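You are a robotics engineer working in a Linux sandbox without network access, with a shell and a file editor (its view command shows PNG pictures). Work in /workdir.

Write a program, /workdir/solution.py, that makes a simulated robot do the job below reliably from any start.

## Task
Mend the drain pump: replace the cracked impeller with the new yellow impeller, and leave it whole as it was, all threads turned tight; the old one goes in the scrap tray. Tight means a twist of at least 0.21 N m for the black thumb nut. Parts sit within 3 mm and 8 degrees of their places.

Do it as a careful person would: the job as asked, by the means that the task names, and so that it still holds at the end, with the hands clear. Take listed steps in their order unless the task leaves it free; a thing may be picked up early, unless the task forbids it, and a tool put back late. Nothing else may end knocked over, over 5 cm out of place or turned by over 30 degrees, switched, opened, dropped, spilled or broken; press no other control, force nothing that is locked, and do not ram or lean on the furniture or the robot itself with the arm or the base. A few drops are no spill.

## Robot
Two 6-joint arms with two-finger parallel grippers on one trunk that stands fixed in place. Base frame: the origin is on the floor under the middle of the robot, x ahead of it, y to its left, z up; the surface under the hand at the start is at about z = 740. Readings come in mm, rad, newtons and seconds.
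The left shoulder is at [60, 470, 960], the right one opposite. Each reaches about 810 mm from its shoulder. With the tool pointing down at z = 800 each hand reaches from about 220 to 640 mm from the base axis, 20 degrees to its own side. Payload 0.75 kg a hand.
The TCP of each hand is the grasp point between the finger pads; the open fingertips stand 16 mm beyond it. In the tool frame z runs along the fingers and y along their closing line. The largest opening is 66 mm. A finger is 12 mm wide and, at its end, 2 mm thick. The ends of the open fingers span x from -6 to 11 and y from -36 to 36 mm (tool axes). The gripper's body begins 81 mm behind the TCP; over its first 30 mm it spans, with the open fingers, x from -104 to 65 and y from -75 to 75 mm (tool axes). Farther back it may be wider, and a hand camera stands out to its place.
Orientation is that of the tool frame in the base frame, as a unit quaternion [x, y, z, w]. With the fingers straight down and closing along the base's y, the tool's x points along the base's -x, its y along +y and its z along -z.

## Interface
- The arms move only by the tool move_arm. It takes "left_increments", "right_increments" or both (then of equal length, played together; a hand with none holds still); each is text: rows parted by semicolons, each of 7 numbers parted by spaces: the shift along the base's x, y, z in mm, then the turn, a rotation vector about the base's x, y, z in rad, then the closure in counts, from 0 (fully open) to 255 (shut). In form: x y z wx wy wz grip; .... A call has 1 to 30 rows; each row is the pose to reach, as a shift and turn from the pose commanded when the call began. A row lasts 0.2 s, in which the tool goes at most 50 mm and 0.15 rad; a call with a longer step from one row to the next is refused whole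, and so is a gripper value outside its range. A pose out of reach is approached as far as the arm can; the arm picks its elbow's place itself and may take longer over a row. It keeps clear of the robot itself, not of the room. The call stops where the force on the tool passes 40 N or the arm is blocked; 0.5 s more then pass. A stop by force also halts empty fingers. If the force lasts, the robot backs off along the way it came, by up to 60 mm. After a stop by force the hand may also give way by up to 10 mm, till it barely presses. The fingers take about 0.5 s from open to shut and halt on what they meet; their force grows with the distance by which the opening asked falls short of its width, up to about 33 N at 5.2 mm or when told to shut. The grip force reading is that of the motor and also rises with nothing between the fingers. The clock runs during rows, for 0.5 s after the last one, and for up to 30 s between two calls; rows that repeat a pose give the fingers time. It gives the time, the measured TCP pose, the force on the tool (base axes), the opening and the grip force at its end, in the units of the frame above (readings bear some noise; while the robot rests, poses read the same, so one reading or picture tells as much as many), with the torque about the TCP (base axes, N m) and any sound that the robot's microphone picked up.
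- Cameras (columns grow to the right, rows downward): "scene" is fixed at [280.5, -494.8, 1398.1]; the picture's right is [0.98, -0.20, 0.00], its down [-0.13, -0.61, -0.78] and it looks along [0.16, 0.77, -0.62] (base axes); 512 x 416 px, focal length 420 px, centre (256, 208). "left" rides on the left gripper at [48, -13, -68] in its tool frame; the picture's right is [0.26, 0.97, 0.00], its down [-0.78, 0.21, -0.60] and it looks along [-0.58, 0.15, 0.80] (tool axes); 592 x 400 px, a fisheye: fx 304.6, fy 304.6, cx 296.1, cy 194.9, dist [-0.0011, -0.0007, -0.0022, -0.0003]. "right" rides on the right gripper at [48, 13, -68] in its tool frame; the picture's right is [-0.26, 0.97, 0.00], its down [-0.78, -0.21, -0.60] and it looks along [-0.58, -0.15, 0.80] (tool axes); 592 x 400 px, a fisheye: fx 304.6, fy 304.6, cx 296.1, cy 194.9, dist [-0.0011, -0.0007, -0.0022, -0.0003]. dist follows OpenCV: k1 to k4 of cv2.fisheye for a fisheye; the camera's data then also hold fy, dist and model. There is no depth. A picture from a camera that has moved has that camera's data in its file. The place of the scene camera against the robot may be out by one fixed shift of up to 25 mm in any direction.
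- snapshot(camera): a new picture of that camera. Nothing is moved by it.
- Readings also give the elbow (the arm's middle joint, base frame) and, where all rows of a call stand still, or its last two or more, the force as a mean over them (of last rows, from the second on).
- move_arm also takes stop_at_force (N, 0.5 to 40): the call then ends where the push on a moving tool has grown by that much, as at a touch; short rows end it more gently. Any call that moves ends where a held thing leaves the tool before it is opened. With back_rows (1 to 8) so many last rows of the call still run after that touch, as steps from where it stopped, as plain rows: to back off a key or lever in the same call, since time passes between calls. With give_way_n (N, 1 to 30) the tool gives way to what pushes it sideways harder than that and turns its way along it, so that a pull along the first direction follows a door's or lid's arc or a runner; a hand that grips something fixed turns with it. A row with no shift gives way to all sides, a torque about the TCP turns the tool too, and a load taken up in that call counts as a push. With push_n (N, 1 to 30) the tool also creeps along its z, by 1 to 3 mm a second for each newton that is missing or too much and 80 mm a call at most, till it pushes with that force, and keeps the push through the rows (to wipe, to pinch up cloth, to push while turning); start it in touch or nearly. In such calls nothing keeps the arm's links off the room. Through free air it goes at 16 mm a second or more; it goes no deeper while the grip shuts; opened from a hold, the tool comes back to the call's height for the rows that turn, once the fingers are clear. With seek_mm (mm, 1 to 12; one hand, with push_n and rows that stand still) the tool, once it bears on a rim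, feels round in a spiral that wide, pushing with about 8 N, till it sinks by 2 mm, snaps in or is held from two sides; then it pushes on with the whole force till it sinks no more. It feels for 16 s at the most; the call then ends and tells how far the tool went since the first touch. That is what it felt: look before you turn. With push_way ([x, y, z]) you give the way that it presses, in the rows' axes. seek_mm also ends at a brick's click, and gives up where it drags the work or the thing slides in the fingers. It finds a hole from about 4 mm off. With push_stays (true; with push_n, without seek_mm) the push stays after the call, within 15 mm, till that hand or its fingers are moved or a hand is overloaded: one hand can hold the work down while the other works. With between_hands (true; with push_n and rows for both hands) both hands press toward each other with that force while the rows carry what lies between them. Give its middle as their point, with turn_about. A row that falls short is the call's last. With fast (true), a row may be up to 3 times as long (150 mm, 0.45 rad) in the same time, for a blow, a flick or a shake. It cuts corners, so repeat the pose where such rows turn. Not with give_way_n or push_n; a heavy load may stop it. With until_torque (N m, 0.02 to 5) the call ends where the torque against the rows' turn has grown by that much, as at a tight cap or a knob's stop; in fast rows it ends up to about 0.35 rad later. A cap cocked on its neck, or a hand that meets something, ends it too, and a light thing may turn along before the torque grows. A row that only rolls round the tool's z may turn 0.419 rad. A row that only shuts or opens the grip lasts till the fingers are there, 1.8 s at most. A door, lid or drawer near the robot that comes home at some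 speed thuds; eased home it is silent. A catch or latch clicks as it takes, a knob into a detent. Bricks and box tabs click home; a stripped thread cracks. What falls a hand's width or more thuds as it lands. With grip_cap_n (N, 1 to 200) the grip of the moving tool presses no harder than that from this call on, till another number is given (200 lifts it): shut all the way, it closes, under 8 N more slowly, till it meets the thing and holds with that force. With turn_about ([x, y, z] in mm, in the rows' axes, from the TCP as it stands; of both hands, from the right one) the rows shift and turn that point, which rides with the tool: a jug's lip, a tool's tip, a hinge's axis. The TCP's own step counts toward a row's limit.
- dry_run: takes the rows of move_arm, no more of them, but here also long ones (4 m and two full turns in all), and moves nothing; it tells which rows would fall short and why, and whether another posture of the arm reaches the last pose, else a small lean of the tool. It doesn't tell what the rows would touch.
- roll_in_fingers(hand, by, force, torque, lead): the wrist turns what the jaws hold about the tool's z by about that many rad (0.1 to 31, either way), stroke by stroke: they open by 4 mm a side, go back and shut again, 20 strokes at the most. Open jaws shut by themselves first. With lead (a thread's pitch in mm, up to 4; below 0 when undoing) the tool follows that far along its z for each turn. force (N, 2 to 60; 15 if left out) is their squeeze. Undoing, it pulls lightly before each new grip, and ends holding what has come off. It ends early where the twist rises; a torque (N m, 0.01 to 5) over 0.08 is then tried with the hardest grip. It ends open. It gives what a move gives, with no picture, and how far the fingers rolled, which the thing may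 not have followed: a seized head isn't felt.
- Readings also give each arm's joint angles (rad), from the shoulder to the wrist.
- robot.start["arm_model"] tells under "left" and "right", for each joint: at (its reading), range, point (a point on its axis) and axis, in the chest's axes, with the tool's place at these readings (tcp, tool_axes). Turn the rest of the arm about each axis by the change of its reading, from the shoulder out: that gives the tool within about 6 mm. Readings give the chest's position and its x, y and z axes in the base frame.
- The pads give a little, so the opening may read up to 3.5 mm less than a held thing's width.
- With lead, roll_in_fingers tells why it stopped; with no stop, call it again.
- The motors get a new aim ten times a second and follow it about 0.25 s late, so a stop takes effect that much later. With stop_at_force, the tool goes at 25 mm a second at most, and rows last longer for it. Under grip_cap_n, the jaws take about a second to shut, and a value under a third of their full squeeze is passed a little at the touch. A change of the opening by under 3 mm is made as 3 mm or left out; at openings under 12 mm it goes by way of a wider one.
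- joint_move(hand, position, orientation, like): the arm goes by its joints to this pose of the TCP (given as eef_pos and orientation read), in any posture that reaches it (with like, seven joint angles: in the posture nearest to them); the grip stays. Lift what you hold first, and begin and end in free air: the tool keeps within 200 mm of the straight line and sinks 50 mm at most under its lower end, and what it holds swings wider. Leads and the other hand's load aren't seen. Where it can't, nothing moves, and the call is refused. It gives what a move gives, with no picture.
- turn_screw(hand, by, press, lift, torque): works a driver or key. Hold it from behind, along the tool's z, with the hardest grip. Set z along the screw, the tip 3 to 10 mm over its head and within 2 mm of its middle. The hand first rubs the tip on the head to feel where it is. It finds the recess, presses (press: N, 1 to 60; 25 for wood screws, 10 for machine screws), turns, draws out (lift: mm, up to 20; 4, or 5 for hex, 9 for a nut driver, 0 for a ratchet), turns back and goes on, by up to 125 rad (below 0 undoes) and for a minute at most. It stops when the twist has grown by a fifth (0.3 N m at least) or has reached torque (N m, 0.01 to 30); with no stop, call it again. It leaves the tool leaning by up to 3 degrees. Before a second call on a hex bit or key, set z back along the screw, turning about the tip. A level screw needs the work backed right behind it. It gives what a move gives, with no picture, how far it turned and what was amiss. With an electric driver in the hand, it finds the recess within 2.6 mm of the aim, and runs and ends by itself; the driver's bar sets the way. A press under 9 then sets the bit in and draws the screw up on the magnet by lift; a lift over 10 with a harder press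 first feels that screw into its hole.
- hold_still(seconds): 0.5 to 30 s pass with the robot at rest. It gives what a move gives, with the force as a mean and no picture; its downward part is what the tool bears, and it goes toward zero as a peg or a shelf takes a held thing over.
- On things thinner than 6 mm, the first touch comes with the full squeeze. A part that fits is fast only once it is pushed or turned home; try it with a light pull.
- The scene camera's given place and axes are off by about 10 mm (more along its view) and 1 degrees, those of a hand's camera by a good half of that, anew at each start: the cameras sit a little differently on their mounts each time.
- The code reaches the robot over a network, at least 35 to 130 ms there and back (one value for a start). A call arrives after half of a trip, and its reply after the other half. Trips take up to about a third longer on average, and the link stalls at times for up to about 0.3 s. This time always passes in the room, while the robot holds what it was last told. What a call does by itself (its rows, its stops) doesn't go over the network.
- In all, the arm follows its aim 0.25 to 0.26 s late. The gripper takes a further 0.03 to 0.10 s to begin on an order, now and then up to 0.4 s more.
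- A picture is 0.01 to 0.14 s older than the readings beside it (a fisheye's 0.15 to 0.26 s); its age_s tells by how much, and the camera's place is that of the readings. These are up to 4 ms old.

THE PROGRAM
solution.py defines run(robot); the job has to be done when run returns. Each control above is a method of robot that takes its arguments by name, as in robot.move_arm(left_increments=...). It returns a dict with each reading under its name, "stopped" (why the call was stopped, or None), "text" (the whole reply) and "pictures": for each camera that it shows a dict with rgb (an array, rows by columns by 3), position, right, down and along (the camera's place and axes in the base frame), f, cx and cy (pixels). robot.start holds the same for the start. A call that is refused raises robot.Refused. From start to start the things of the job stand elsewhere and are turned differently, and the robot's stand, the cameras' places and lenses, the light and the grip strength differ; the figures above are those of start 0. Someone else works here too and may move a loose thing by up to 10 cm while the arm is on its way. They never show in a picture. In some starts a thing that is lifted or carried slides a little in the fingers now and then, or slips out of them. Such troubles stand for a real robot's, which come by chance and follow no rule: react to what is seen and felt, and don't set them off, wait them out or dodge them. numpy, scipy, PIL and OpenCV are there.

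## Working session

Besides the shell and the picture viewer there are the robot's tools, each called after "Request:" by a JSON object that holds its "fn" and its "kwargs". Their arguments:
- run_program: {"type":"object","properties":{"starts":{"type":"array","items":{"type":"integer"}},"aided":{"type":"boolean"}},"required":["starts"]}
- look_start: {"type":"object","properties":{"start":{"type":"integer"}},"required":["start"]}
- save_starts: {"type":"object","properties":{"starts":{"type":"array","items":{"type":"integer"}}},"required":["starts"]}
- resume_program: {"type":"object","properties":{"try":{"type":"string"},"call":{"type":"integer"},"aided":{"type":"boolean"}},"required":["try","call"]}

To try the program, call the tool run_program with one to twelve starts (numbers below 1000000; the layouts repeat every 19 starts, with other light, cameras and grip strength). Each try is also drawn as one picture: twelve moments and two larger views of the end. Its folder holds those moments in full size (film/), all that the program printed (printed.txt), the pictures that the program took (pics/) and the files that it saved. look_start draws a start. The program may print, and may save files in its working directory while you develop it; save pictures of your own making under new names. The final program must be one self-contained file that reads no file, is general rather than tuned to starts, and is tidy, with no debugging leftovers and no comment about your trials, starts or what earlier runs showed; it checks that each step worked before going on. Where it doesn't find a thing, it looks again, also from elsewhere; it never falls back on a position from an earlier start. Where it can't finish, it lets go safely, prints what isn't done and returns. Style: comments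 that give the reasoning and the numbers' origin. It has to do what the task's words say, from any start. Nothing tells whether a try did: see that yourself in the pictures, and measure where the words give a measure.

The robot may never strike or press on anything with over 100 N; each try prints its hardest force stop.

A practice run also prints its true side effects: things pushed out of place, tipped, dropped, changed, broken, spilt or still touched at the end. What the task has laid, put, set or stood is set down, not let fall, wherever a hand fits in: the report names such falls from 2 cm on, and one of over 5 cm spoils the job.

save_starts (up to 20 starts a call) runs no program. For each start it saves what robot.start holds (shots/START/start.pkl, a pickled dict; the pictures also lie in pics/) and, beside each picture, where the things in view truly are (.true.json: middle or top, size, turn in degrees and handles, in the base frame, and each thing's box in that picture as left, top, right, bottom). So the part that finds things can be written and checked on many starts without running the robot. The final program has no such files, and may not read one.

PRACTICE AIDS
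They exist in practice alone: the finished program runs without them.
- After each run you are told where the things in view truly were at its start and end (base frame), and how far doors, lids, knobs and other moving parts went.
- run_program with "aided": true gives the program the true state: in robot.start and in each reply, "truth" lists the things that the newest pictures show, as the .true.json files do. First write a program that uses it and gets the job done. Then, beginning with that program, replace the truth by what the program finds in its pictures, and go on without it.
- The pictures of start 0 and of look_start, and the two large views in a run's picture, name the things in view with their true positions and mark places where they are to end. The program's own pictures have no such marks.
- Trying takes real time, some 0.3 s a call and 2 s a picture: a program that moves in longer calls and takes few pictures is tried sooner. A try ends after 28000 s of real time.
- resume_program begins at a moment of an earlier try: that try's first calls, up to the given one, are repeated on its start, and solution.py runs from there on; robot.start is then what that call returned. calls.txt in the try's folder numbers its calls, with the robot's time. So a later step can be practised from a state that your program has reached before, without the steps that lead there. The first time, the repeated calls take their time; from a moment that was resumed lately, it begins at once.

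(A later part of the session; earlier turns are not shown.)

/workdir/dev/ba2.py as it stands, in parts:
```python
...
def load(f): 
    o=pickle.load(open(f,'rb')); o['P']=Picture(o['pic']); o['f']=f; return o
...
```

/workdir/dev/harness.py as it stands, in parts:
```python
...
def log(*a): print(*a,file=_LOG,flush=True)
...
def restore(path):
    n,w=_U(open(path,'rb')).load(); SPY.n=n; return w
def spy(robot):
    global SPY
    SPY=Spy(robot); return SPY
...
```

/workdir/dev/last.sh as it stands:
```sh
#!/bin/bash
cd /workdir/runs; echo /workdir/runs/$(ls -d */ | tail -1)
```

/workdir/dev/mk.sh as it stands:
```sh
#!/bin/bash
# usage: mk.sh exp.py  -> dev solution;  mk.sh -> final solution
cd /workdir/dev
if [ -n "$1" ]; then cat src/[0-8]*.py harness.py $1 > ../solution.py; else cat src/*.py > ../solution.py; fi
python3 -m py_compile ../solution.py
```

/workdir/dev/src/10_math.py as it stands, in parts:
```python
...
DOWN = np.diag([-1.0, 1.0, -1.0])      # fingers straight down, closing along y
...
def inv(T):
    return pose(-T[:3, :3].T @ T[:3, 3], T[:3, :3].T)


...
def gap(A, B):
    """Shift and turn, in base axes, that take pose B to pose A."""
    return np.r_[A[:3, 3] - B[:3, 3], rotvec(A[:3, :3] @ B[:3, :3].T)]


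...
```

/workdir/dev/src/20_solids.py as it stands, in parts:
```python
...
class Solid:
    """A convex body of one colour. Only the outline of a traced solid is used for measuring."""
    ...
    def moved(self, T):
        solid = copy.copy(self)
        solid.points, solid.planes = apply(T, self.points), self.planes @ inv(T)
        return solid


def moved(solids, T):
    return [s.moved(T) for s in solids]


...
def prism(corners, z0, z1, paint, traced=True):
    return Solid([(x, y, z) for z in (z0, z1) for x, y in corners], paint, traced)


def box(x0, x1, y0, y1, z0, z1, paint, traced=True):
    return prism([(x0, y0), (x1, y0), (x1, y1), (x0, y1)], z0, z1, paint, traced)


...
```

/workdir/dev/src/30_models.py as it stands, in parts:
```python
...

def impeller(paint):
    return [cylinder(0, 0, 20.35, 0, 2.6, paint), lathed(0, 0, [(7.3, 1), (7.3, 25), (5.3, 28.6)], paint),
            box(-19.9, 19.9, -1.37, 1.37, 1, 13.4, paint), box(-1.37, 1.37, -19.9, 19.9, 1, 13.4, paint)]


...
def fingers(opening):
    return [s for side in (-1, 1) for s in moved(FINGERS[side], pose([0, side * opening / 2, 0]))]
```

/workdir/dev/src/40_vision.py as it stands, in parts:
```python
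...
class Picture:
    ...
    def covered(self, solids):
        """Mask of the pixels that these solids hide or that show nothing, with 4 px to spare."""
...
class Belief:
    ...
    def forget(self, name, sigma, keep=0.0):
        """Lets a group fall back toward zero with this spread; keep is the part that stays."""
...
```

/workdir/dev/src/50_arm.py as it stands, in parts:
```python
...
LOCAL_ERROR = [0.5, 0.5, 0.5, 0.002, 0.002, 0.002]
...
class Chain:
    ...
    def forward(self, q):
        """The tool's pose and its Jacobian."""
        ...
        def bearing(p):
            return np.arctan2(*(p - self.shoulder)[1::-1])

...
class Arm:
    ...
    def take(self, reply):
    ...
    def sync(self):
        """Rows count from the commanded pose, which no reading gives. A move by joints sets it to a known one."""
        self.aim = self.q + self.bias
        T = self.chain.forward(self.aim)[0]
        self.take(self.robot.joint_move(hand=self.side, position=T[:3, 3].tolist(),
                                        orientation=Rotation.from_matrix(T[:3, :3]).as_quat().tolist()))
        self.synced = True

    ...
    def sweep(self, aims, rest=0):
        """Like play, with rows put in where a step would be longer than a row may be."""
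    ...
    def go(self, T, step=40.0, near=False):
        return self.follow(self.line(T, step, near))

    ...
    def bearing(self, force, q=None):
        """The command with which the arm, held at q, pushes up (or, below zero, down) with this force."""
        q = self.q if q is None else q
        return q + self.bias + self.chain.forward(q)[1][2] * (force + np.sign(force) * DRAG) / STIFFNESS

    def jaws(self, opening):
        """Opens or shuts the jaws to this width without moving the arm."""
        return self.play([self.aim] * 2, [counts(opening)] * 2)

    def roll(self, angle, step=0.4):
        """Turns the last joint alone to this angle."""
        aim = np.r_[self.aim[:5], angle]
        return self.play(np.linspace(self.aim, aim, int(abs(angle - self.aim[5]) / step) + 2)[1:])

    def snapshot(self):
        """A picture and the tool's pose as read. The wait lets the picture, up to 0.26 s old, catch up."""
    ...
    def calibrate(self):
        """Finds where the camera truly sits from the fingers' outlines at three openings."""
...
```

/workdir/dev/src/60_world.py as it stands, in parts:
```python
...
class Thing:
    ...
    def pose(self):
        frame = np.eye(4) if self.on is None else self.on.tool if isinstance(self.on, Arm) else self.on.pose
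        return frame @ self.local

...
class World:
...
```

Request:
{"fn": "resume_program", "kwargs": {"try": "013_start4", "call": 490, "aided": true}}

```text
start 4: the program ran to its end; ended at 690 s after 97 calls; force stops 3, the hardest at 41 N; side effects: drain nut0 is still touched; picture: runs/014_start4/film.png
truly, at the start (base frame, mm): yellow impeller middle [367.0, 51.0, 754.0], turned 63.0 degrees; pump housing middle [506.0, 200.0, 846.0], turned -90.0 degrees; black thumb nut middle [478.0, 254.0, 856.0], turned -90.0 degrees; black thumb nut middle [478.0, 146.0, 856.0], turned -90.0 degrees; drain scrap top [428.0, -159.0, 744.0], turned -90.0 degrees; scrap tray middle [428.0, -159.0, 755.0], turned -90.0 degrees
truly, at the end (base frame, mm): yellow impeller middle [490.0, 200.0, 836.0], turned 90.0 degrees; pump housing middle [506.0, 200.0, 846.0], turned -90.0 degrees; black thumb nut middle [478.0, 254.0, 856.0], turned 55.0 degrees; black thumb nut middle [474.0, 402.0, 748.0], turned -76.0 degrees; cracked impeller middle [403.0, 312.0, 754.0], turned -93.0 degrees; drain scrap top [428.0, -159.0, 744.0], turned -90.0 degrees; pump leaflet middle [802.0, 220.0, 873.0], turned -77.0 degrees; scrap tray middle [428.0, -159.0, 755.0], turned -90.0 degrees
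```

```bash
cd /workdir/runs/014_start4; grep -E '^R|checkp' log.txt | cut -c1-200
```

```text
R [([478.0, 254.0, 862.0], 62.0, 0, [854.0, 871.0]), ([474.0, 402.0, 748.0], -76.0, 0, [740.0, 757.0])] 2.9931676817999997
R 0 ([478.0, 254.0, 862.0], 90.0, 0, [853.0, 870.0]) [477.54 251.23 875.82] -0.003426556994183372 [0.23 0.11 0.04] [-3.3  0.5  0.3]
R 1 ([478.0, 254.0, 861.0], 118.0, 0, [852.0, 869.0]) [478.97 250.65 876.03] -0.0074295282507352844 [0.1  0.07 0.1 ] [-2.  -0.1  0.2]
R 2 ([478.0, 254.0, 860.0], 148.0, 0, [851.0, 868.0]) [478.16 251.04 875.31] -0.006321645171460943 [ 0.12 -0.07  0.15] [-3.1  0.7 -0.1]
R 3 ([478.0, 254.0, 859.0], 177.0, 0, [850.0, 867.0]) [477.78 251.13 874.82] -0.004460323237635233 [0.22 0.   0.1 ] [-1.3 -0.1  0.2]
R 4 ([478.0, 254.0, 858.0], -154.0, 0, [849.0, 866.0]) [478.38 250.74 874.81] -0.009585798406478219 [0.17 0.05 0.05] [-0.3 -1.8  0.4]
== checkpoint l call 529 t 638.6
R 0 2.7 lag -10.2 [ 0.24 -0.25  0.07] [-2.8  0.5  0.2] 26.1 []
R 0 2.5 lag -7.7 [ 0.12 -0.08  0.12] [-3.5 -0.3  0.4] 26.1 []
R 0 2.3 lag -4.8 [0.09 0.07 0.1 ] [-2.3  1.4 -0.1] 26.1 []
R 0 2.1 lag -7.6 [0.   0.34 0.04] [-2.  -0.1 -0.1] 26.1 []
R 0 1.9 lag -8.1 [0.   0.24 0.14] [-0.6 -0.6  0.6] 26.1 []
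R 0 1.7 lag -12.1 [0.11 0.29 0.1 ] [-2.5  0.5  0.1] 26.1 []
R 0 1.5 lag -11.1 [0.05 0.3  0.15] [ 0.9 -2.3  0.2] 26.1 []
R 0 1.3 lag -10.4 [0.12 0.28 0.14] [ 1.6 -2.3  0.5] 26.1 []
R 0 1.1 lag -9.4 [0.18 0.2  0.1 ] [ 1.2 -1.6  1. ] 26.1 []
R 0 0.9 lag -13.0 [0.2  0.17 0.1 ] [ 0.2 -0.9  0.1] 26.1 []
R 0 0.7 lag -10.9 [0.22 0.14 0.11] [-2.6  0.   0.1] 26.1 []
R 0 0.5 lag -10.9 [0.26 0.23 0.13] [ 0.9 -2.   0.8] 26.1 []
R 0 0.3 lag -14.8 [0.18 0.   0.09] [-2.2  0.7  0.2] 26.1 []
R 0 0.1 lag -11.8 [0.18 0.04 0.11] [-2.9 -0.2  0.4] 26.1 []
R 0 -0.1 lag -10.9 [ 0.32 -0.04  0.06] [-5.6  1.7  0.3] 26.1 []
R 0 -0.3 lag -11.3 [ 0.23 -0.07  0.15] [-4.3  0.9 -0.6] 26.1 []
R 0 -0.5 lag -10.5 [ 0.12 -0.29  0.12] [-4.9  1.3 -0.7] 26.1 []
R 0 -0.7 lag -8.0 [ 0.13 -0.2   0.13] [-4.5  0.6 -0.7] 26.1 []
R 0 -0.9 lag -11.2 [0.2  0.12 0.1 ] [-2.4  1.6  0.4] 26.1 []
R 0 -1.1 lag -10.2 [ 0.18 -0.03  0.09] [-5.3  0.5 -0.4] 26.1 []
R 0 -1.3 lag -6.1 [ 0.11 -0.05  0.08] [-3.5  0.7  0.7] 26.1 []
R 0 -1.5 lag -11.4 [0.16 0.12 0.13] [-3.8  1.  -0.3] 26.1 []
R 0 -1.7 lag -13.3 [0.22 0.14 0.1 ] [-3.2  1.4 -0.5] 26.1 []
R 0 -1.9 lag -10.1 [0.22 0.28 0.1 ] [-4.5  0.5  0.3] 26.1 []
R 0 -2.1 lag -8.9 [0.26 0.21 0.1 ] [-3.4  1.   0.7] 26.1 []
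R 0 -2.3 lag -10.6 [0.24 0.16 0.07] [-4.3  0.8 -0.8] 26.1 []
R 0 -2.5 lag -11.4 [0.34 0.13 0.13] [-4.9  1.6 -0.7] 26.1 []
R 0 -2.7 lag -11.4 [0.28 0.05 0.13] [-0.8  0.  -1.2] 26.1 []
R 0 ([478.0, 254.0, 857.0], -112.0, 0, [848.0, 865.0])
R 1 2.7 lag -4.6 [-0.02  0.12  0.08] [ 1.8 -2.3 -0.1] 26.4 []
R 1 2.5 lag -5.1 [0.04 0.08 0.13] [ 0.5 -0.6 -0.7] 26.4 []
R 1 2.3 lag -10.9 [-0.06  0.18  0.12] [-1.4 -0.9  0.3] 26.4 []
R 1 2.1 lag -3.0 [0.1  0.05 0.11] [-2.9 -0.2  0.2] 26.4 []
R 1 1.9 lag -5.6 [0.07 0.34 0.15] [ 2.2 -2.1  0.2] 26.4 []
R 1 1.7 lag -7.1 [0.18 0.34 0.15] [ 1.8 -1.7  0.6] 26.4 []
R 1 1.5 lag -6.1 [0.13 0.15 0.12] [-1.  -1.9  1.7] 26.4 []
R 1 1.3 lag -3.8 [0.17 0.1  0.15] [-0.8 -1.7 -0.2] 26.4 []
R 1 1.1 lag -10.4 [0.25 0.08 0.14] [-2.5 -0.2 -0.4] 26.4 []
R 1 0.9 lag -8.8 [0.25 0.   0.13] [-2.1 -0.9 -0.2] 26.4 []
R 1 0.7 lag -8.6 [0.18 0.   0.15] [-2.6 -0.5  0.2] 26.4 []
R 1 0.5 lag -11.0 [ 0.16 -0.04  0.11] [-3.1 -0.5  0.1] 26.4 []
R 1 0.3 lag -9.1 [0.2  0.   0.08] [-2.4  1.2  0.8] 26.4 []
R 1 0.1 lag -2.4 [ 0.26 -0.2   0.09] [-4.8  2.2  0.4] 26.4 []
R 1 -0.1 lag -7.3 [ 0.29 -0.08  0.17] [-2.6  0.4  0.4] 26.4 []
R 1 -0.3 lag -15.8 [0.33 0.03 0.41] [-1.6  0.2  0.8] 26.4 []
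R 1 ([478.0, 254.0, 857.0], 65.0, 0, [848.0, 865.0])
R 2 2.7 lag -16.5 [ 0.12 -0.28  0.55] [-2.2 -0.6  1.6] 26.1 []
R 2 ([478.0, 254.0, 856.0], 55.0, 0, [848.0, 865.0])
== checkpoint m call 587 t 689.5
```

```bash
cd /workdir/dev; cat > e9.py <<'EOF'
def tr(name): return [(t['centre'],t['yaw'],t['tilt'],t['foot_top_z']) for t in SPY.truth if name in t['name']]
def run(robot):
    robot=spy(robot); w=restore('/workdir/runs/014_start4/ck_m.pkl'); L,R=w.left,w.right
    for a in np.arange(2.65,1.0,-0.05):
        L.roll(a); t=L.torque; lag=(L.aim-L.q)[5]; txt=[l for l in L.reply['text'].split('\n') if 'ound' in l or 'crack' in l]; L.snapshot()
        log('R','%.2f lag %.1f'%(a,lag*1000),t[2],L.torque[2],L.width,txt,tr('nut')[0][1])
EOF
./mk.sh e9.py
```

```text
(no output)
```

Request:
{"fn": "resume_program", "kwargs": {"try": "014_start4", "call": 97, "aided": true}}

```text
start 4: the program ran to its end; ended at 173 s after 99 calls; force stops 0; side effects: drain nut0 is still touched; picture: runs/015_start4/film.png
truly, at the start (base frame, mm): yellow impeller middle [367.0, 51.0, 754.0], turned 63.0 degrees; pump housing middle [506.0, 200.0, 846.0], turned -90.0 degrees; black thumb nut middle [478.0, 254.0, 856.0], turned -90.0 degrees; black thumb nut middle [478.0, 146.0, 856.0], turned -90.0 degrees; drain scrap top [428.0, -159.0, 744.0], turned -90.0 degrees; scrap tray middle [428.0, -159.0, 755.0], turned -90.0 degrees
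truly, at the end (base frame, mm): yellow impeller middle [367.0, 51.0, 754.0], turned 63.0 degrees; pump housing middle [506.0, 200.0, 846.0], turned -90.0 degrees; black thumb nut middle [478.0, 254.0, 859.0], turned 164.0 degrees; black thumb nut middle [478.0, 146.0, 856.0], turned -90.0 degrees; cracked impeller middle [490.0, 200.0, 836.0], turned -90.0 degrees; drain scrap top [428.0, -159.0, 744.0], turned -90.0 degrees; pump leaflet middle [802.0, 220.0, 873.0], turned -77.0 degrees; scrap tray middle [428.0, -159.0, 755.0], turned -90.0 degrees
```

Request:
{"fn": "resume_program", "kwargs": {"try": "014_start4", "call": 587, "aided": true}}

```text
start 4: the program ran to its end; ended at 754 s after 99 calls; force stops 0; side effects: none; picture: runs/016_start4/film.png
truly, at the start (base frame, mm): yellow impeller middle [367.0, 51.0, 754.0], turned 63.0 degrees; pump housing middle [506.0, 200.0, 846.0], turned -90.0 degrees; black thumb nut middle [478.0, 254.0, 856.0], turned -90.0 degrees; black thumb nut middle [478.0, 146.0, 856.0], turned -90.0 degrees; drain scrap top [428.0, -159.0, 744.0], turned -90.0 degrees; scrap tray middle [428.0, -159.0, 755.0], turned -90.0 degrees
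truly, at the end (base frame, mm): yellow impeller middle [490.0, 200.0, 836.0], turned 90.0 degrees; pump housing middle [506.0, 200.0, 846.0], turned -90.0 degrees; black thumb nut middle [478.0, 254.0, 856.0], turned 47.0 degrees; black thumb nut middle [474.0, 402.0, 748.0], turned -76.0 degrees; cracked impeller middle [403.0, 312.0, 754.0], turned -93.0 degrees; drain scrap top [428.0, -159.0, 744.0], turned -90.0 degrees; scrap tray middle [428.0, -159.0, 755.0], turned -90.0 degrees; pump leaflet middle [802.0, 220.0, 873.0], turned -77.0 degrees
```

```bash
cd $(/workdir/dev/last.sh); grep -E '^R|checkp' log.txt | cut -c1-200
```

```text
R 2.65 lag -15.9 0.61 0.45 26.4 [] 53.0
R 2.60 lag -17.8 0.61 0.43 26.4 [] 52.0
R 2.55 lag -27.1 0.57 0.45 26.4 [] 51.0
R 2.50 lag -23.4 0.62 0.47 26.7 [] 51.0
R 2.45 lag -14.7 0.44 0.36 26.4 [] 51.0
R 2.40 lag -19.9 0.41 0.36 26.1 [] 51.0
R 2.35 lag -20.0 0.42 0.31 25.8 [] 50.0
R 2.30 lag -20.3 0.47 0.31 25.8 [] 50.0
R 2.25 lag -20.8 0.53 0.42 25.8 [] 50.0
R 2.20 lag -17.5 0.47 0.28 25.5 [] 50.0
R 2.15 lag -21.0 0.68 0.26 25.2 [] 48.0
R 2.10 lag -8.2 0.28 0.23 24.6 [] 48.0
R 2.05 lag -13.5 0.29 0.23 24.1 [] 48.0
R 2.00 lag -9.2 0.26 0.3 23.5 [] 48.0
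R 1.95 lag -18.7 0.43 0.37 23.2 [] 48.0
R 1.90 lag -10.6 0.44 0.32 22.9 [] 48.0
R 1.85 lag -27.4 0.68 0.16 22.3 [] 47.0
R 1.80 lag -6.9 0.15 0.17 20.9 [] 47.0
R 1.75 lag -6.3 0.2 0.14 20.0 [] 47.0
R 1.70 lag -5.4 0.22 0.14 19.4 [] 47.0
R 1.65 lag -10.0 0.27 0.17 18.6 [] 47.0
R 1.60 lag 0.0 -0.01 -0.01 0.0 [] 47.0
R 1.55 lag -11.4 0.07 0.06 0.0 [] 47.0
R 1.50 lag -6.3 0.12 0.06 0.0 [] 47.0
R 1.45 lag -0.8 0.05 0.1 0.0 [] 47.0
R 1.40 lag -4.0 0.07 0.07 0.0 [] 47.0
R 1.35 lag -1.0 0.11 0.06 0.0 [] 47.0
R 1.30 lag -0.8 0.11 0.08 0.0 [] 47.0
R 1.25 lag -2.4 0.05 0.03 0.0 [] 47.0
R 1.20 lag -3.3 0.07 0.1 0.0 [] 47.0
R 1.15 lag 7.0 0.06 0.04 0.0 [] 47.0
R 1.10 lag -3.5 0.08 0.08 0.0 [] 47.0
R 1.05 lag 1.9 0.09 0.11 0.0 [] 47.0
```

```bash
cd /workdir/dev; cat mont.py; python3 mont.py /tmp/m.png 3 0.85 ../shots/{10,7,17}/pics/*left.png ../shots/{10,7,17}/pics/*right.png ../shots/{10,7,17}/pics/*scene.png; ls ../shots/10/pics; python3 - <<'EOF'
import json,glob
for s in range(19):
    T={}
    for f in glob.glob(f'/workdir/shots/{s}/pics/*.true.json'):
        for t in json.load(open(f))['things']: T[t['name']]=t
    l=T.get('pump leaflet'); print(s,l and (l['centre'],l['yaw'],l['size']), sorted(set(T)-{'pump leaflet','yellow impeller','pump housing','black thumb nut','drain scrap','scrap tray'}))
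EOF
```

```text
import sys
from PIL import Image, ImageDraw
out=sys.argv[1]; cols=int(sys.argv[2]); sc=float(sys.argv[3]); fs=sys.argv[4:]
ims=[Image.open(f).convert('RGB') for f in fs]
w=int(max(i.width for i in ims)*sc); h=int(max(i.height for i in ims)*sc)
W=Image.new('RGB',(w*cols,h*((len(ims)+cols-1)//cols)))
for k,i in enumerate(ims):
    i=i.resize((int(i.width*sc),int(i.height*sc)),Image.LANCZOS)
    ImageDraw.Draw(i).text((4,4),'/'.join(fs[k].split('/')[-2:]),fill=(255,0,255))
    W.paste(i,((k%cols)*w,(k//cols)*h))
W.save(out)
000_left.json
000_left.png
000_left.true.json
000_right.json
000_right.png
000_right.true.json
000_scene.json
000_scene.png
000_scene.true.json
0 None []
1 None []
2 None []
3 None ['cracked impeller']
4 None []
5 None []
6 None []
7 None []
8 ([699.0, 53.0, 873.0], -84.0, [420.0, 193.0, 265.0]) []
9 None []
10 None []
11 None ['cracked impeller']
12 None []
13 None ['front panel']
14 None []
15 None []
16 None []
17 None []
18 None []
```

View /tmp/m.png

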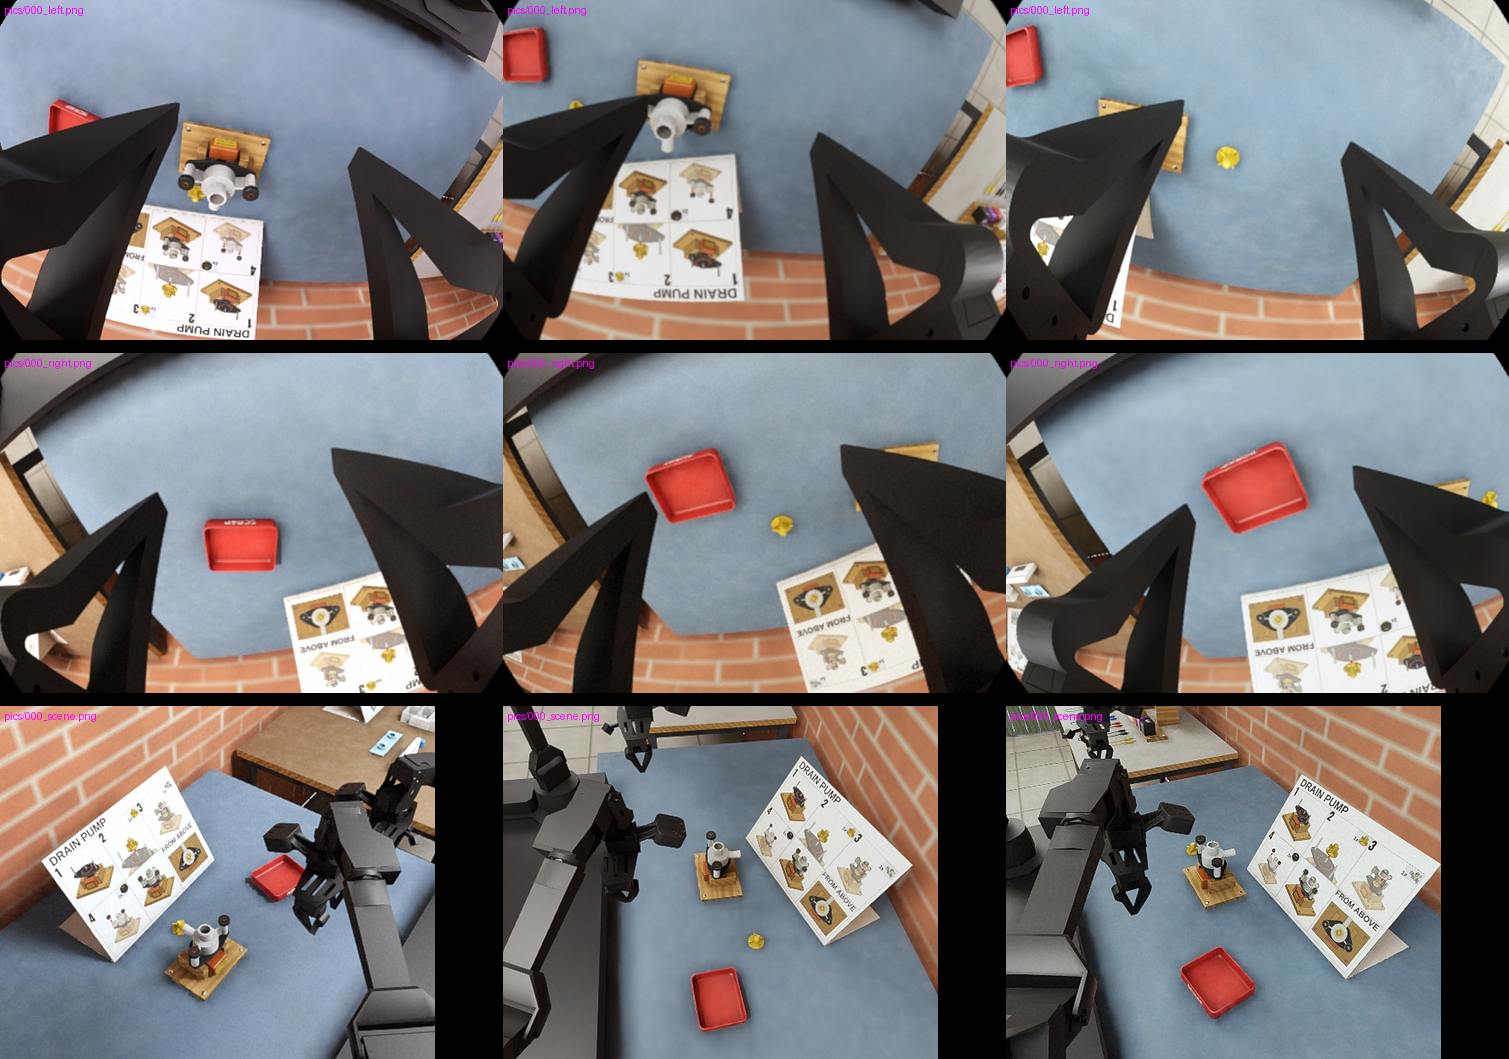

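```bash
cd /workdir/dev; cat > e10.py <<'EOF'
def run(robot):
    robot=spy(robot); w=World(robot); L,R=w.left,w.right
    R.sync(); L.sync()
    out=[]
    def view(a,p):
        a.go(pose(p,DOWN)); pic=a.snapshot()
        out.append(dict(side=a.side,pic=pic.data,eye=a.eye,q=a.q,read=a.read,width=a.width,truth=SPY.truth,reply={k:v for k,v in a.reply.items() if k!='pictures'}))
    R.go(pose([300,-330,1030],DOWN)); L.go(pose([330,440,1030],DOWN))
    log('R',L.calibrate(),R.calibrate())
    for p in ([330,440,1030],[330,200,1030],[430,110,1030],[500,330,1030],[330,440,1030]): view(L,p)
    for p in ([300,-330,1030],[330,-100,1030],[470,-200,1030],[300,-330,1030]): view(R,p)
    pickle.dump((dict((k,v) for k,v in robot.start.items() if k!='pictures'),out),open('survey.pkl','wb'))
EOF
./mk.sh e10.py
```

```text
(no output)
```

Request:
{"fn": "run_program", "kwargs": {"starts": [0,1,2,3,5,6,7,8,9,10], "aided": true}}

```text
start 0: the program ran to its end; ended at 46 s after 49 calls; force stops 0; side effects: none; picture: runs/017_start0/film.png
truly, at the start (base frame, mm): yellow impeller middle [388.0, 189.0, 754.0], turned 108.0 degrees; pump housing middle [556.0, 250.0, 846.0], turned -90.0 degrees; black thumb nut middle [528.0, 304.0, 856.0], turned -90.0 degrees; black thumb nut middle [528.0, 196.0, 856.0], turned -90.0 degrees; drain scrap top [448.0, -67.0, 744.0], turned -57.0 degrees; scrap tray middle [448.0, -67.0, 755.0], turned -57.0 degrees
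truly, at the end (base frame, mm): yellow impeller middle [388.0, 189.0, 754.0], turned 108.0 degrees; pump housing middle [556.0, 250.0, 846.0], turned -90.0 degrees; black thumb nut middle [528.0, 304.0, 856.0], turned -90.0 degrees; black thumb nut middle [528.0, 196.0, 856.0], turned -90.0 degrees; drain scrap top [448.0, -67.0, 744.0], turned -57.0 degrees; scrap tray middle [448.0, -67.0, 755.0], turned -57.0 degrees

start 1: the program ran to its end; ended at 49 s after 49 calls; force stops 0; side effects: none; picture: runs/017_start1/film.png
truly, at the start (base frame, mm): yellow impeller middle [352.0, 189.0, 754.0], turned -167.0 degrees; pump housing middle [556.0, 200.0, 846.0], turned -90.0 degrees; black thumb nut middle [528.0, 254.0, 856.0], turned -90.0 degrees; black thumb nut middle [528.0, 146.0, 856.0], turned -90.0 degrees; drain scrap top [470.0, -30.0, 744.0], turned -167.0 degrees; scrap tray middle [470.0, -30.0, 755.0], turned -167.0 degrees
truly, at the end (base frame, mm): yellow impeller middle [352.0, 189.0, 754.0], turned -167.0 degrees; pump housing middle [556.0, 200.0, 846.0], turned -90.0 degrees; black thumb nut middle [528.0, 254.0, 856.0], turned -90.0 degrees; black thumb nut middle [528.0, 146.0, 856.0], turned -90.0 degrees; drain scrap top [470.0, -30.0, 744.0], turned -167.0 degrees; scrap tray middle [470.0, -30.0, 755.0], turned -167.0 degrees

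start 2: the program ran to its end; ended at 45 s after 49 calls; force stops 0; side effects: none; picture: runs/017_start2/film.png
truly, at the start (base frame, mm): yellow impeller middle [619.0, 124.0, 754.0], turned -129.0 degrees; pump housing middle [506.0, 200.0, 846.0], turned -90.0 degrees; black thumb nut middle [478.0, 254.0, 856.0], turned -90.0 degrees; black thumb nut middle [478.0, 146.0, 856.0], turned -90.0 degrees; drain scrap top [460.0, -163.0, 744.0], turned -117.0 degrees; scrap tray middle [460.0, -163.0, 755.0], turned -117.0 degrees
truly, at the end (base frame, mm): yellow impeller middle [619.0, 124.0, 754.0], turned -129.0 degrees; pump housing middle [506.0, 200.0, 846.0], turned -90.0 degrees; black thumb nut middle [478.0, 146.0, 856.0], turned -90.0 degrees; drain scrap top [460.0, -163.0, 744.0], turned -117.0 degrees; scrap tray middle [460.0, -163.0, 755.0], turned -117.0 degrees

start 3: the program ran to its end; ended at 46 s after 49 calls; force stops 0; side effects: none; picture: runs/017_start3/film.png
truly, at the start (base frame, mm): yellow impeller middle [355.0, 121.0, 754.0], turned 161.0 degrees; pump housing middle [506.0, 150.0, 846.0], turned -90.0 degrees; black thumb nut middle [478.0, 204.0, 856.0], turned -90.0 degrees; black thumb nut middle [478.0, 96.0, 856.0], turned -90.0 degrees; cracked impeller middle [490.0, 150.0, 836.0], turned -90.0 degrees; drain scrap top [402.0, -120.0, 744.0], turned 48.0 degrees; scrap tray middle [402.0, -120.0, 755.0], turned 48.0 degrees
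truly, at the end (base frame, mm): yellow impeller middle [355.0, 121.0, 754.0], turned 161.0 degrees; pump housing middle [506.0, 150.0, 846.0], turned -90.0 degrees; black thumb nut middle [478.0, 204.0, 856.0], turned -90.0 degrees; black thumb nut middle [478.0, 96.0, 856.0], turned -90.0 degrees; cracked impeller middle [490.0, 150.0, 836.0], turned -90.0 degrees; drain scrap top [402.0, -120.0, 744.0], turned 48.0 degrees; scrap tray middle [402.0, -120.0, 755.0], turned 48.0 degrees

start 5: the program ran to its end; ended at 46 s after 49 calls; force stops 0; side effects: none; picture: runs/017_start5/film.png
truly, at the start (base frame, mm): yellow impeller middle [311.0, 147.0, 754.0], turned -126.0 degrees; pump housing middle [506.0, 150.0, 846.0], turned -90.0 degrees; black thumb nut middle [478.0, 204.0, 856.0], turned -90.0 degrees; black thumb nut middle [478.0, 96.0, 856.0], turned -90.0 degrees; drain scrap top [395.0, -93.0, 744.0], turned -87.0 degrees; scrap tray middle [395.0, -93.0, 755.0], turned -87.0 degrees
truly, at the end (base frame, mm): yellow impeller middle [311.0, 147.0, 754.0], turned -126.0 degrees; pump housing middle [506.0, 150.0, 846.0], turned -90.0 degrees; black thumb nut middle [478.0, 204.0, 856.0], turned -90.0 degrees; black thumb nut middle [478.0, 96.0, 856.0], turned -90.0 degrees; drain scrap top [395.0, -93.0, 744.0], turned -87.0 degrees; scrap tray middle [395.0, -93.0, 755.0], turned -87.0 degrees

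start 6: the program ran to its end; ended at 46 s after 49 calls; force stops 0; side effects: none; picture: runs/017_start6/film.png
truly, at the start (base frame, mm): yellow impeller middle [405.0, 190.0, 754.0], turned -60.0 degrees; pump housing middle [556.0, 200.0, 846.0], turned -90.0 degrees; black thumb nut middle [528.0, 254.0, 856.0], turned -90.0 degrees; black thumb nut middle [528.0, 146.0, 856.0], turned -90.0 degrees; drain scrap top [594.0, -168.0, 744.0], turned -88.0 degrees; scrap tray middle [594.0, -168.0, 755.0], turned -88.0 degrees
truly, at the end (base frame, mm): yellow impeller middle [405.0, 190.0, 754.0], turned -60.0 degrees; pump housing middle [556.0, 200.0, 846.0], turned -90.0 degrees; black thumb nut middle [528.0, 254.0, 856.0], turned -90.0 degrees; black thumb nut middle [528.0, 146.0, 856.0], turned -90.0 degrees; drain scrap top [594.0, -168.0, 744.0], turned -88.0 degrees; scrap tray middle [594.0, -168.0, 755.0], turned -88.0 degrees

start 7: the program ran to its end; ended at 50 s after 49 calls; force stops 0; side effects: none; picture: runs/017_start7/film.png
truly, at the start (base frame, mm): yellow impeller middle [557.0, -29.0, 754.0], turned 6.0 degrees; pump housing middle [506.0, 200.0, 846.0], turned -90.0 degrees; black thumb nut middle [478.0, 254.0, 856.0], turned -90.0 degrees; black thumb nut middle [478.0, 146.0, 856.0], turned -90.0 degrees; drain scrap top [433.0, -166.0, 744.0], turned -87.0 degrees; scrap tray middle [433.0, -166.0, 755.0], turned -87.0 degrees
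truly, at the end (base frame, mm): yellow impeller middle [557.0, -29.0, 754.0], turned 6.0 degrees; pump housing middle [506.0, 200.0, 846.0], turned -90.0 degrees; black thumb nut middle [478.0, 254.0, 856.0], turned -90.0 degrees; black thumb nut middle [478.0, 146.0, 856.0], turned -90.0 degrees; drain scrap top [433.0, -166.0, 744.0], turned -87.0 degrees; scrap tray middle [433.0, -166.0, 755.0], turned -87.0 degrees

start 8: the program ran to its end; ended at 50 s after 49 calls; force stops 0; side effects: none; picture: runs/017_start8/film.png
truly, at the start (base frame, mm): yellow impeller middle [292.0, 54.0, 754.0], turned 42.0 degrees; pump housing middle [506.0, 150.0, 846.0], turned -90.0 degrees; black thumb nut middle [478.0, 204.0, 856.0], turned -90.0 degrees; black thumb nut middle [478.0, 96.0, 856.0], turned -90.0 degrees; drain scrap top [494.0, -108.0, 744.0], turned -87.0 degrees; scrap tray middle [494.0, -108.0, 755.0], turned -87.0 degrees; pump leaflet middle [699.0, 53.0, 873.0], turned -84.0 degrees
truly, at the end (base frame, mm): yellow impeller middle [292.0, 54.0, 754.0], turned 42.0 degrees; pump housing middle [506.0, 150.0, 846.0], turned -90.0 degrees; black thumb nut middle [478.0, 204.0, 856.0], turned -90.0 degrees; black thumb nut middle [478.0, 96.0, 856.0], turned -90.0 degrees; drain scrap top [494.0, -108.0, 744.0], turned -87.0 degrees; scrap tray middle [494.0, -108.0, 755.0], turned -87.0 degrees

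start 9: the program ran to its end; ended at 47 s after 49 calls; force stops 0; side effects: none; picture: runs/017_start9/film.png
truly, at the start (base frame, mm): yellow impeller middle [521.0, -39.0, 754.0], turned -153.0 degrees; pump housing middle [506.0, 150.0, 846.0], turned -90.0 degrees; black thumb nut middle [478.0, 204.0, 856.0], turned -90.0 degrees; black thumb nut middle [478.0, 96.0, 856.0], turned -90.0 degrees; drain scrap top [464.0, -204.0, 744.0], turned -64.0 degrees; scrap tray middle [464.0, -204.0, 755.0], turned -64.0 degrees
truly, at the end (base frame, mm): yellow impeller middle [521.0, -39.0, 754.0], turned -153.0 degrees; pump housing middle [506.0, 150.0, 846.0], turned -90.0 degrees; black thumb nut middle [478.0, 204.0, 856.0], turned -90.0 degrees; black thumb nut middle [478.0, 96.0, 856.0], turned -90.0 degrees; drain scrap top [464.0, -204.0, 744.0], turned -64.0 degrees; scrap tray middle [464.0, -204.0, 755.0], turned -64.0 degrees

start 10: the program ran to its end; ended at 49 s after 49 calls; force stops 0; side effects: none; picture: runs/017_start10/film.png
truly, at the start (base frame, mm): yellow impeller middle [656.0, 159.0, 754.0], turned -164.0 degrees; pump housing middle [556.0, 200.0, 846.0], turned -90.0 degrees; black thumb nut middle [528.0, 254.0, 856.0], turned -90.0 degrees; black thumb nut middle [528.0, 146.0, 856.0], turned -90.0 degrees; drain scrap top [540.0, -131.0, 744.0], turned -105.0 degrees; scrap tray middle [540.0, -131.0, 755.0], turned -105.0 degrees
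truly, at the end (base frame, mm): yellow impeller middle [656.0, 159.0, 754.0], turned -164.0 degrees; pump housing middle [556.0, 200.0, 846.0], turned -90.0 degrees; black thumb nut middle [528.0, 254.0, 856.0], turned -90.0 degrees; black thumb nut middle [528.0, 146.0, 856.0], turned -90.0 degrees; drain scrap top [540.0, -131.0, 744.0], turned -105.0 degrees; scrap tray middle [540.0, -131.0, 755.0], turned -105.0 degrees
```

```bash
cd /workdir/dev; cat > off.py <<'EOF'
# offline helpers: rebuild a World from a survey.pkl
import pickle,glob,sys,os,time
os.makedirs('/tmp/off',exist_ok=True); os.chdir('/tmp/off')
for f in sorted(glob.glob('/workdir/dev/src/[0-8]*.py'))+['/workdir/dev/harness.py']: exec(open(f).read(),globals())
class FR:
    def __init__(s,start): s.start=start
def load(path):
    start,views=pickle.load(open(path,'rb')); w=World(FR(start)); return w,views
def setview(w,v):
    a=getattr(w,v['side']); a.take(v['reply']); a.eye=v['eye']; a.belief.forget(a.local,LOCAL_ERROR)
    return a,Picture(v['pic'])
def truth(views):
    T={}
    for v in views:
        for t in v['truth'] or []: T[t['name']]=t
    return T
EOF
cat > t1.py <<'EOF'
exec(open('/workdir/dev/off.py').read())
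ims=[]
for s in (8,10):
    w,views=load(f'/workdir/runs/017_start{s}/survey.pkl')
    ims+=[views[k]['pic']['rgb'] for k in (0,1,2,3,5,6)]
cv2.imwrite('/tmp/m.png',cv2.resize(np.vstack([np.hstack(ims[k:k+3]) for k in range(0,12,3)]),None,fx=0.85,fy=0.85,interpolation=cv2.INTER_AREA)[:,:,::-1])
for p in sorted(glob.glob('/workdir/runs/017_start*/survey.pkl')):
    w,views=load(p); l=truth(views).get('pump leaflet'); print(p[14:26],l and (l['centre'],l['yaw']), [np.round(gap(v['eye'],getattr(w,v['side']).mount)[:3],1) for v in (views[0],views[5])])
EOF
python3 t1.py; grep -h '^R' ../runs/017*/log.txt | sort | uniq -c
```

```text
017_start0/s ([726.0, 97.0, 873.0], -88.0) [array([ 2.8, -1.1, -5.1]), array([ 1.1, -5.1, -6.3])]
017_start1/s ([780.0, 20.0, 873.0], -96.0) [array([-3.4,  8.1,  4.9]), array([-8.1,  0.6,  4. ])]
017_start10/ ([821.0, 127.0, 873.0], -87.0) [array([-3.6, -6.9,  5.2]), array([-3.2,  1.8,  0.4])]
017_start2/s ([820.0, 160.0, 873.0], -88.0) [array([-2. , -1.2, -5.3]), array([0., 0., 0.])]
017_start3/s ([761.0, 166.0, 873.0], -80.0) [array([-1.6,  1.2,  1.7]), array([0., 0., 0.])]
017_start5/s ([718.0, -48.0, 873.0], -79.0) [array([-2.6,  2.8,  3.9]), array([-6.7,  6.1,  2.3])]
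017_start6/s ([786.0, 100.0, 873.0], -84.0) [array([-3.6,  5.4,  5.4]), array([-7.5, -0.5, -3.6])]
017_start7/s ([759.0, 161.0, 873.0], -72.0) [array([-0.2,  8.2, -2.7]), array([0., 0., 0.])]
017_start8/s ([699.0, 53.0, 873.0], -84.0) [array([-6. ,  1.1, -0. ]), array([-5.5,  1. ,  6.3])]
017_start9/s ([751.0, 138.0, 873.0], -78.0) [array([0.1, 6. , 0.2]), array([0., 0., 0.])]
      4 R True False
      6 R True True
```

View /tmp/m.png

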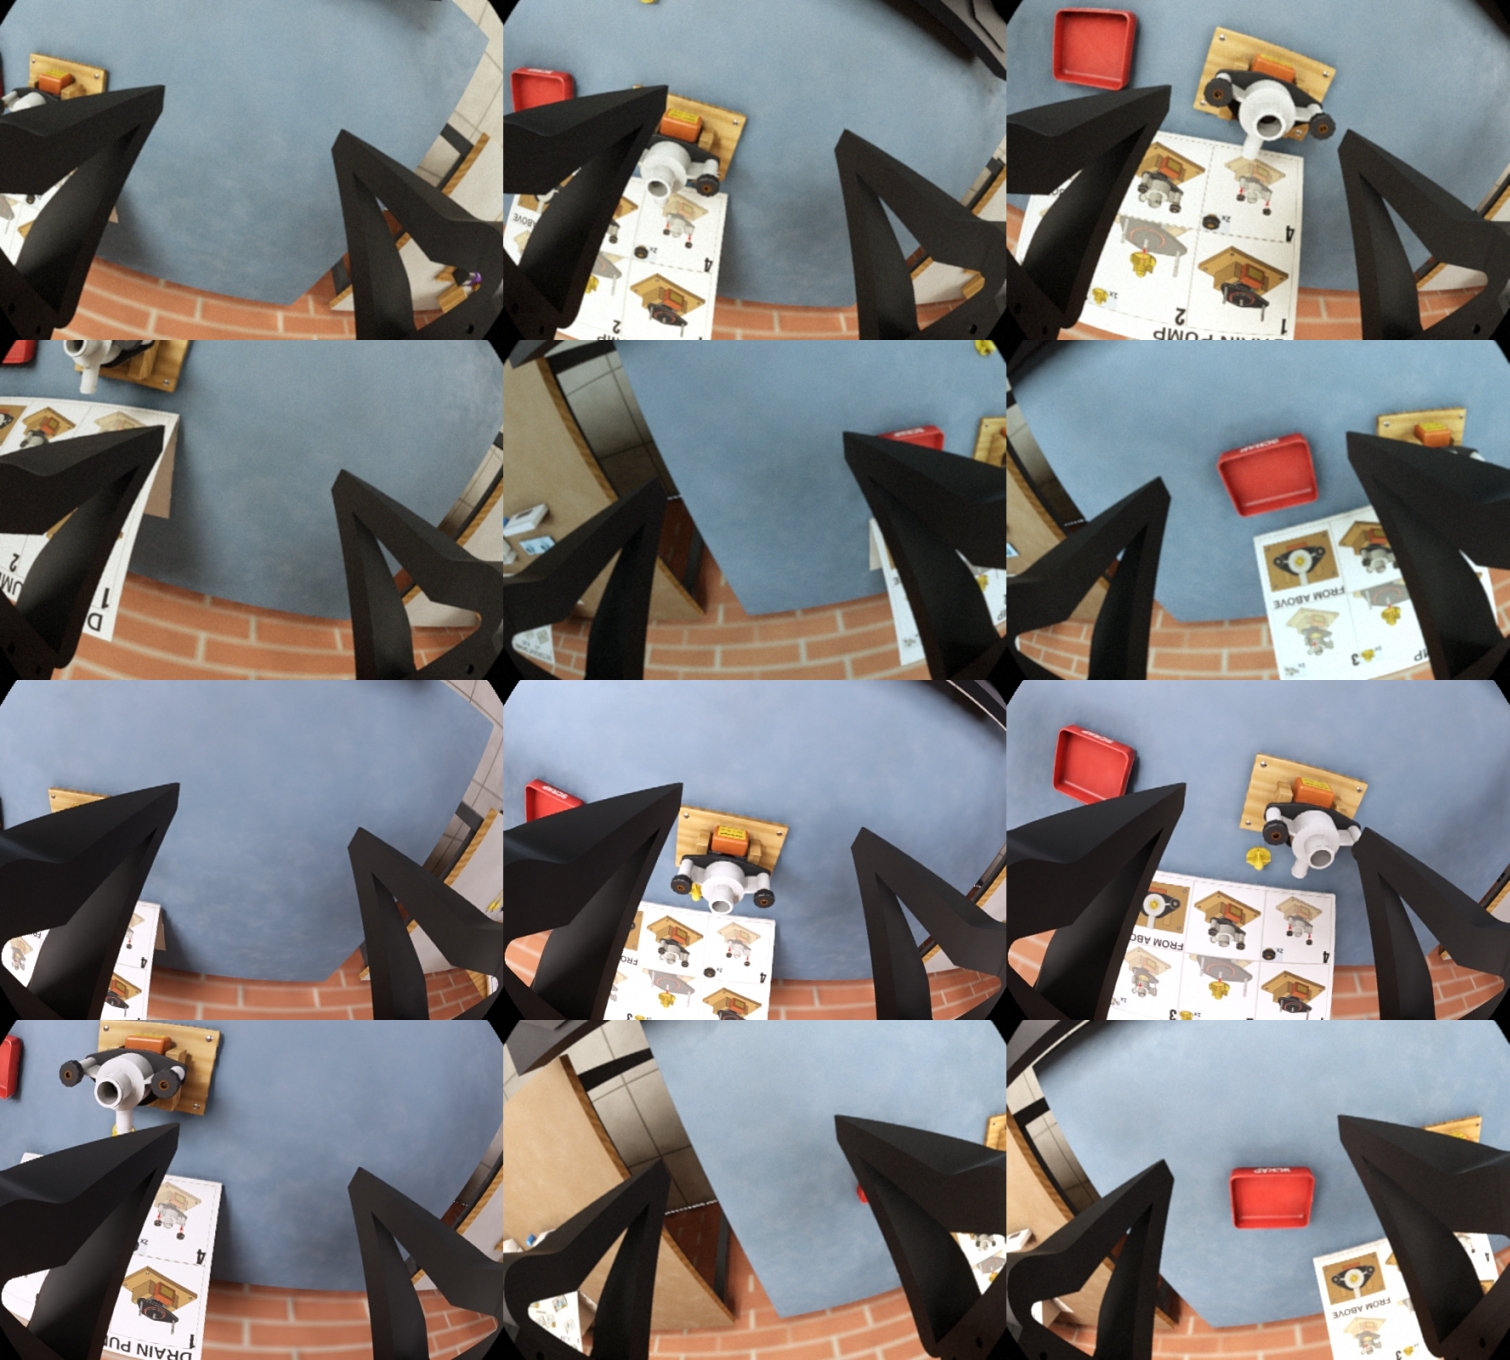

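```bash
cd /workdir/dev; python3 - <<'EOF'
s=open('src/30_models.py').read()
s=s.replace('''

def impeller(paint):''','''
TRAY_FLOOR = 4.0
TRAY = [
    box(-60, 60, -50, 50, 0, TRAY_FLOOR, 'red', False),
    *[box(s * 62, s * 65, -47, 47, 0, 30, 'red') for s in (-1, 1)],
    *[box(-57, 57, s * 52, s * 55, 0, 30, 'red') for s in (-1, 1)],
    *[prism(np.array([(65, 47), (62.7, 52.7), (57, 55), (57, 50), (60, 47)]) * [a, b], 0, 30, 'red')
      for a in (-1, 1) for b in (-1, 1)],
]

# The leaflet's sheet leans back from its foot; it only matters as an obstacle and a background.
LEAFLET = [Solid([(x + d, y, z) for x, z in ((0, 0), (190, 265)) for d in (0, 3) for y in (-210, 210)], 'white')]


def impeller(paint):''',1)
open('src/30_models.py','w').write(s)
EOF
cat > t2.py <<'EOF'
exec(open('/workdir/dev/off.py').read())
# colour statistics at true places
rows={}
for p in sorted(glob.glob('/workdir/runs/017_start*/survey.pkl')):
    w,views=load(p)
    for k in (2,6):
        a,pic=setview(w,views[k]); c=cv2.GaussianBlur(pic.colours,(0,0),1.0)
        mask=pic.covered(moved(fingers(a.width),inv(a.eye)))
        bench=~mask&(c[...,1]<-0.08*c[...,0]); lev=np.median(c[bench],axis=0)
        f=np.dstack([c[...,1]/(c[...,0]+25),c[...,2]/(c[...,0]+25),np.log((c[...,0]+10)/(lev[0]+10))])
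        out=[p[19:26],k,'bench',lev,np.percentile(f[bench][:,0],[5,50,95])]
        for name,m in (('yel',(f[...,0]>0.4)&(f[...,1]>0.15)),('red',(f[...,0]>0.5)&(f[...,1]<-0.33)),('white',(f[...,2]>0.25)&(abs(f[...,0])<0.12))):
            m&=~mask
            if m.sum()>30: out+=[name,np.median(f[m],axis=0)]
        print(*out)
EOF
python3 t2.py
```

```text
tart0/s 2 bench [160.4  -33.38   4.69] [-0.21 -0.18 -0.15] yel [ 0.66  0.23 -0.06] red [ 1.16 -0.5  -0.53] white [-0.03  0.01  0.33]
tart0/s 6 bench [190.25 -21.26   4.4 ] [-0.12 -0.1  -0.08] yel [ 0.79  0.25 -0.1 ] red [ 1.07 -0.41 -0.33] white [0.01 0.01 0.28]
tart1/s 2 bench [169.61 -41.08   3.56] [-0.23 -0.21 -0.18] yel [ 0.71  0.24 -0.11] red [ 0.94 -0.39 -0.32] white [-0.05  0.01  0.32]
tart1/s 6 bench [187.11 -33.89   2.89] [-0.18 -0.16 -0.14] yel [ 0.71  0.23 -0.12] red [ 1.1  -0.45 -0.42] white [-0.02  0.    0.27]
tart10/ 2 bench [164.2  -37.01  -4.49] [-0.23 -0.19 -0.17] yel [ 0.81  0.22 -0.07] red [ 1.04 -0.47 -0.28] white [ 0.01 -0.02  0.39]
tart10/ 6 bench [185.93 -32.39   0.44] [-0.19 -0.15 -0.13] yel [ 0.75  0.18 -0.1 ] red [ 1.18 -0.51 -0.39] white [0.  0.  0.3]
tart2/s 2 bench [161.19 -55.16   6.17] [-0.32 -0.29 -0.25] yel [ 0.7   0.25 -0.05] red [ 0.92 -0.4  -0.23] white [-0.02  0.02  0.41]
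tart2/s 6 bench [168.71 -42.56   2.71] [-0.26 -0.22 -0.19] yel [ 0.77  0.21 -0.12] red [ 1.08 -0.48 -0.36] white [0.01 0.   0.38]
tart3/s 2 bench [132.52 -24.16   2.93] [-0.18 -0.15 -0.12] yel [ 0.83  0.19 -0.03] red [ 0.99 -0.41 -0.11] white [0.06 0.01 0.45]
tart3/s 6 bench [145.88 -30.87   1.86] [-0.21 -0.18 -0.15] yel [ 0.87  0.27 -0.02] red [ 1.07 -0.46 -0.29] white [0.01 0.01 0.47]
tart5/s 2 bench [157.17 -40.9    5.21] [-0.25 -0.23 -0.08] yel [ 0.65  0.22 -0.05] red [ 1.   -0.44 -0.55] white [-0.06  0.01  0.39]
tart5/s 6 bench [203.14 -42.21   5.98] [-0.21 -0.18 -0.16] yel [ 0.71  0.23 -0.12] red [ 1.05 -0.43 -0.4 ]
tart6/s 2 bench [149.54 -16.94   2.4 ] [-0.13 -0.1  -0.07] yel [ 0.86  0.22 -0.08] red [ 1.2 -0.5 -0.5] white [0.06 0.01 0.34]
tart6/s 6 bench [157.91 -13.47   2.18] [-0.08 -0.07 -0.07] yel [ 0.84  0.22 -0.08] red [ 1.2  -0.48 -0.37] white [0.07 0.   0.35]
tart7/s 2 bench [131.76 -29.82   1.11] [-0.22 -0.19 -0.16] yel [ 0.81  0.21 -0.05] red [ 0.9  -0.38 -0.16] white [0.01 0.01 0.41]
tart7/s 6 bench [149.5  -23.01   2.37] [-0.16 -0.13 -0.11] yel [ 0.93  0.25 -0.14] red [ 1.13 -0.47 -0.32] white [0.05 0.01 0.4 ]
tart8/s 2 bench [155.57 -28.29   4.52] [-0.19 -0.15 -0.11] yel [ 0.79  0.21 -0.05] red [ 1.06 -0.44 -0.31] white [0.02 0.02 0.42]
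tart8/s 6 bench [157.95 -48.8    6.44] [-0.29 -0.27 -0.22] yel [ 0.71  0.25 -0.07] red [ 1.07 -0.45 -0.41] white [-0.05  0.03  0.43]
tart9/s 2 bench [148.66 -52.99  -2.06] [-0.35 -0.3  -0.23] yel [ 0.77  0.21 -0.09] red [ 0.94 -0.48 -0.31] white [-0.04 -0.01  0.42]
tart9/s 6 bench [178.67 -36.79  -2.73] [-0.23 -0.18 -0.15] yel [ 0.88  0.24 -0.12] red [ 1.1  -0.5  -0.35] white [0.01 0.   0.33]
```

```bash
cd /workdir/dev; cat > e11.py <<'EOF'
def run(robot):
    robot=spy(robot); w=World(robot); L,R=w.left,w.right
    R.sync(); L.sync(); out=[]
    def rec(tag): out.append((tag,L.aim.copy(),L.q.copy(),L.bias.copy(),L.force,L.torque,L.chain.forward(L.q)[1],L.read[:3,3].copy()))
    L.jaws(0)
    for p in ([330,440],[560,520]):
        L.go(pose([*p,850],DOWN)); rec('free'); L.go(pose([*p,790],DOWN),step=15); rec('free')
        for k in range(25):
            z=L.read[2,3]; L.sweep([L.bearing(-3)],rest=1); rec('sink')
            if z-L.read[2,3]<0.3: break
        q=L.q.copy()
        for f in (0,2,4,6,8,10,12,14,16,18,20,22,12,6,0):
            if abs(L.force[2])>30 and f>12: continue
            L.sweep([L.bearing(-f,q)],rest=1); rec('press %d'%f)
        for k in range(5): L.sweep([L.bearing(2)],rest=1); rec('rise')
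        L.go(pose([*p,850],DOWN))
    pickle.dump(out,open('k.pkl','wb'))
    log('R',L.chain.range,L.chain.hand_length,L.chain.stretch,L.chain.shoulder)
EOF
./mk.sh e11.py
```

```text
(no output)
```

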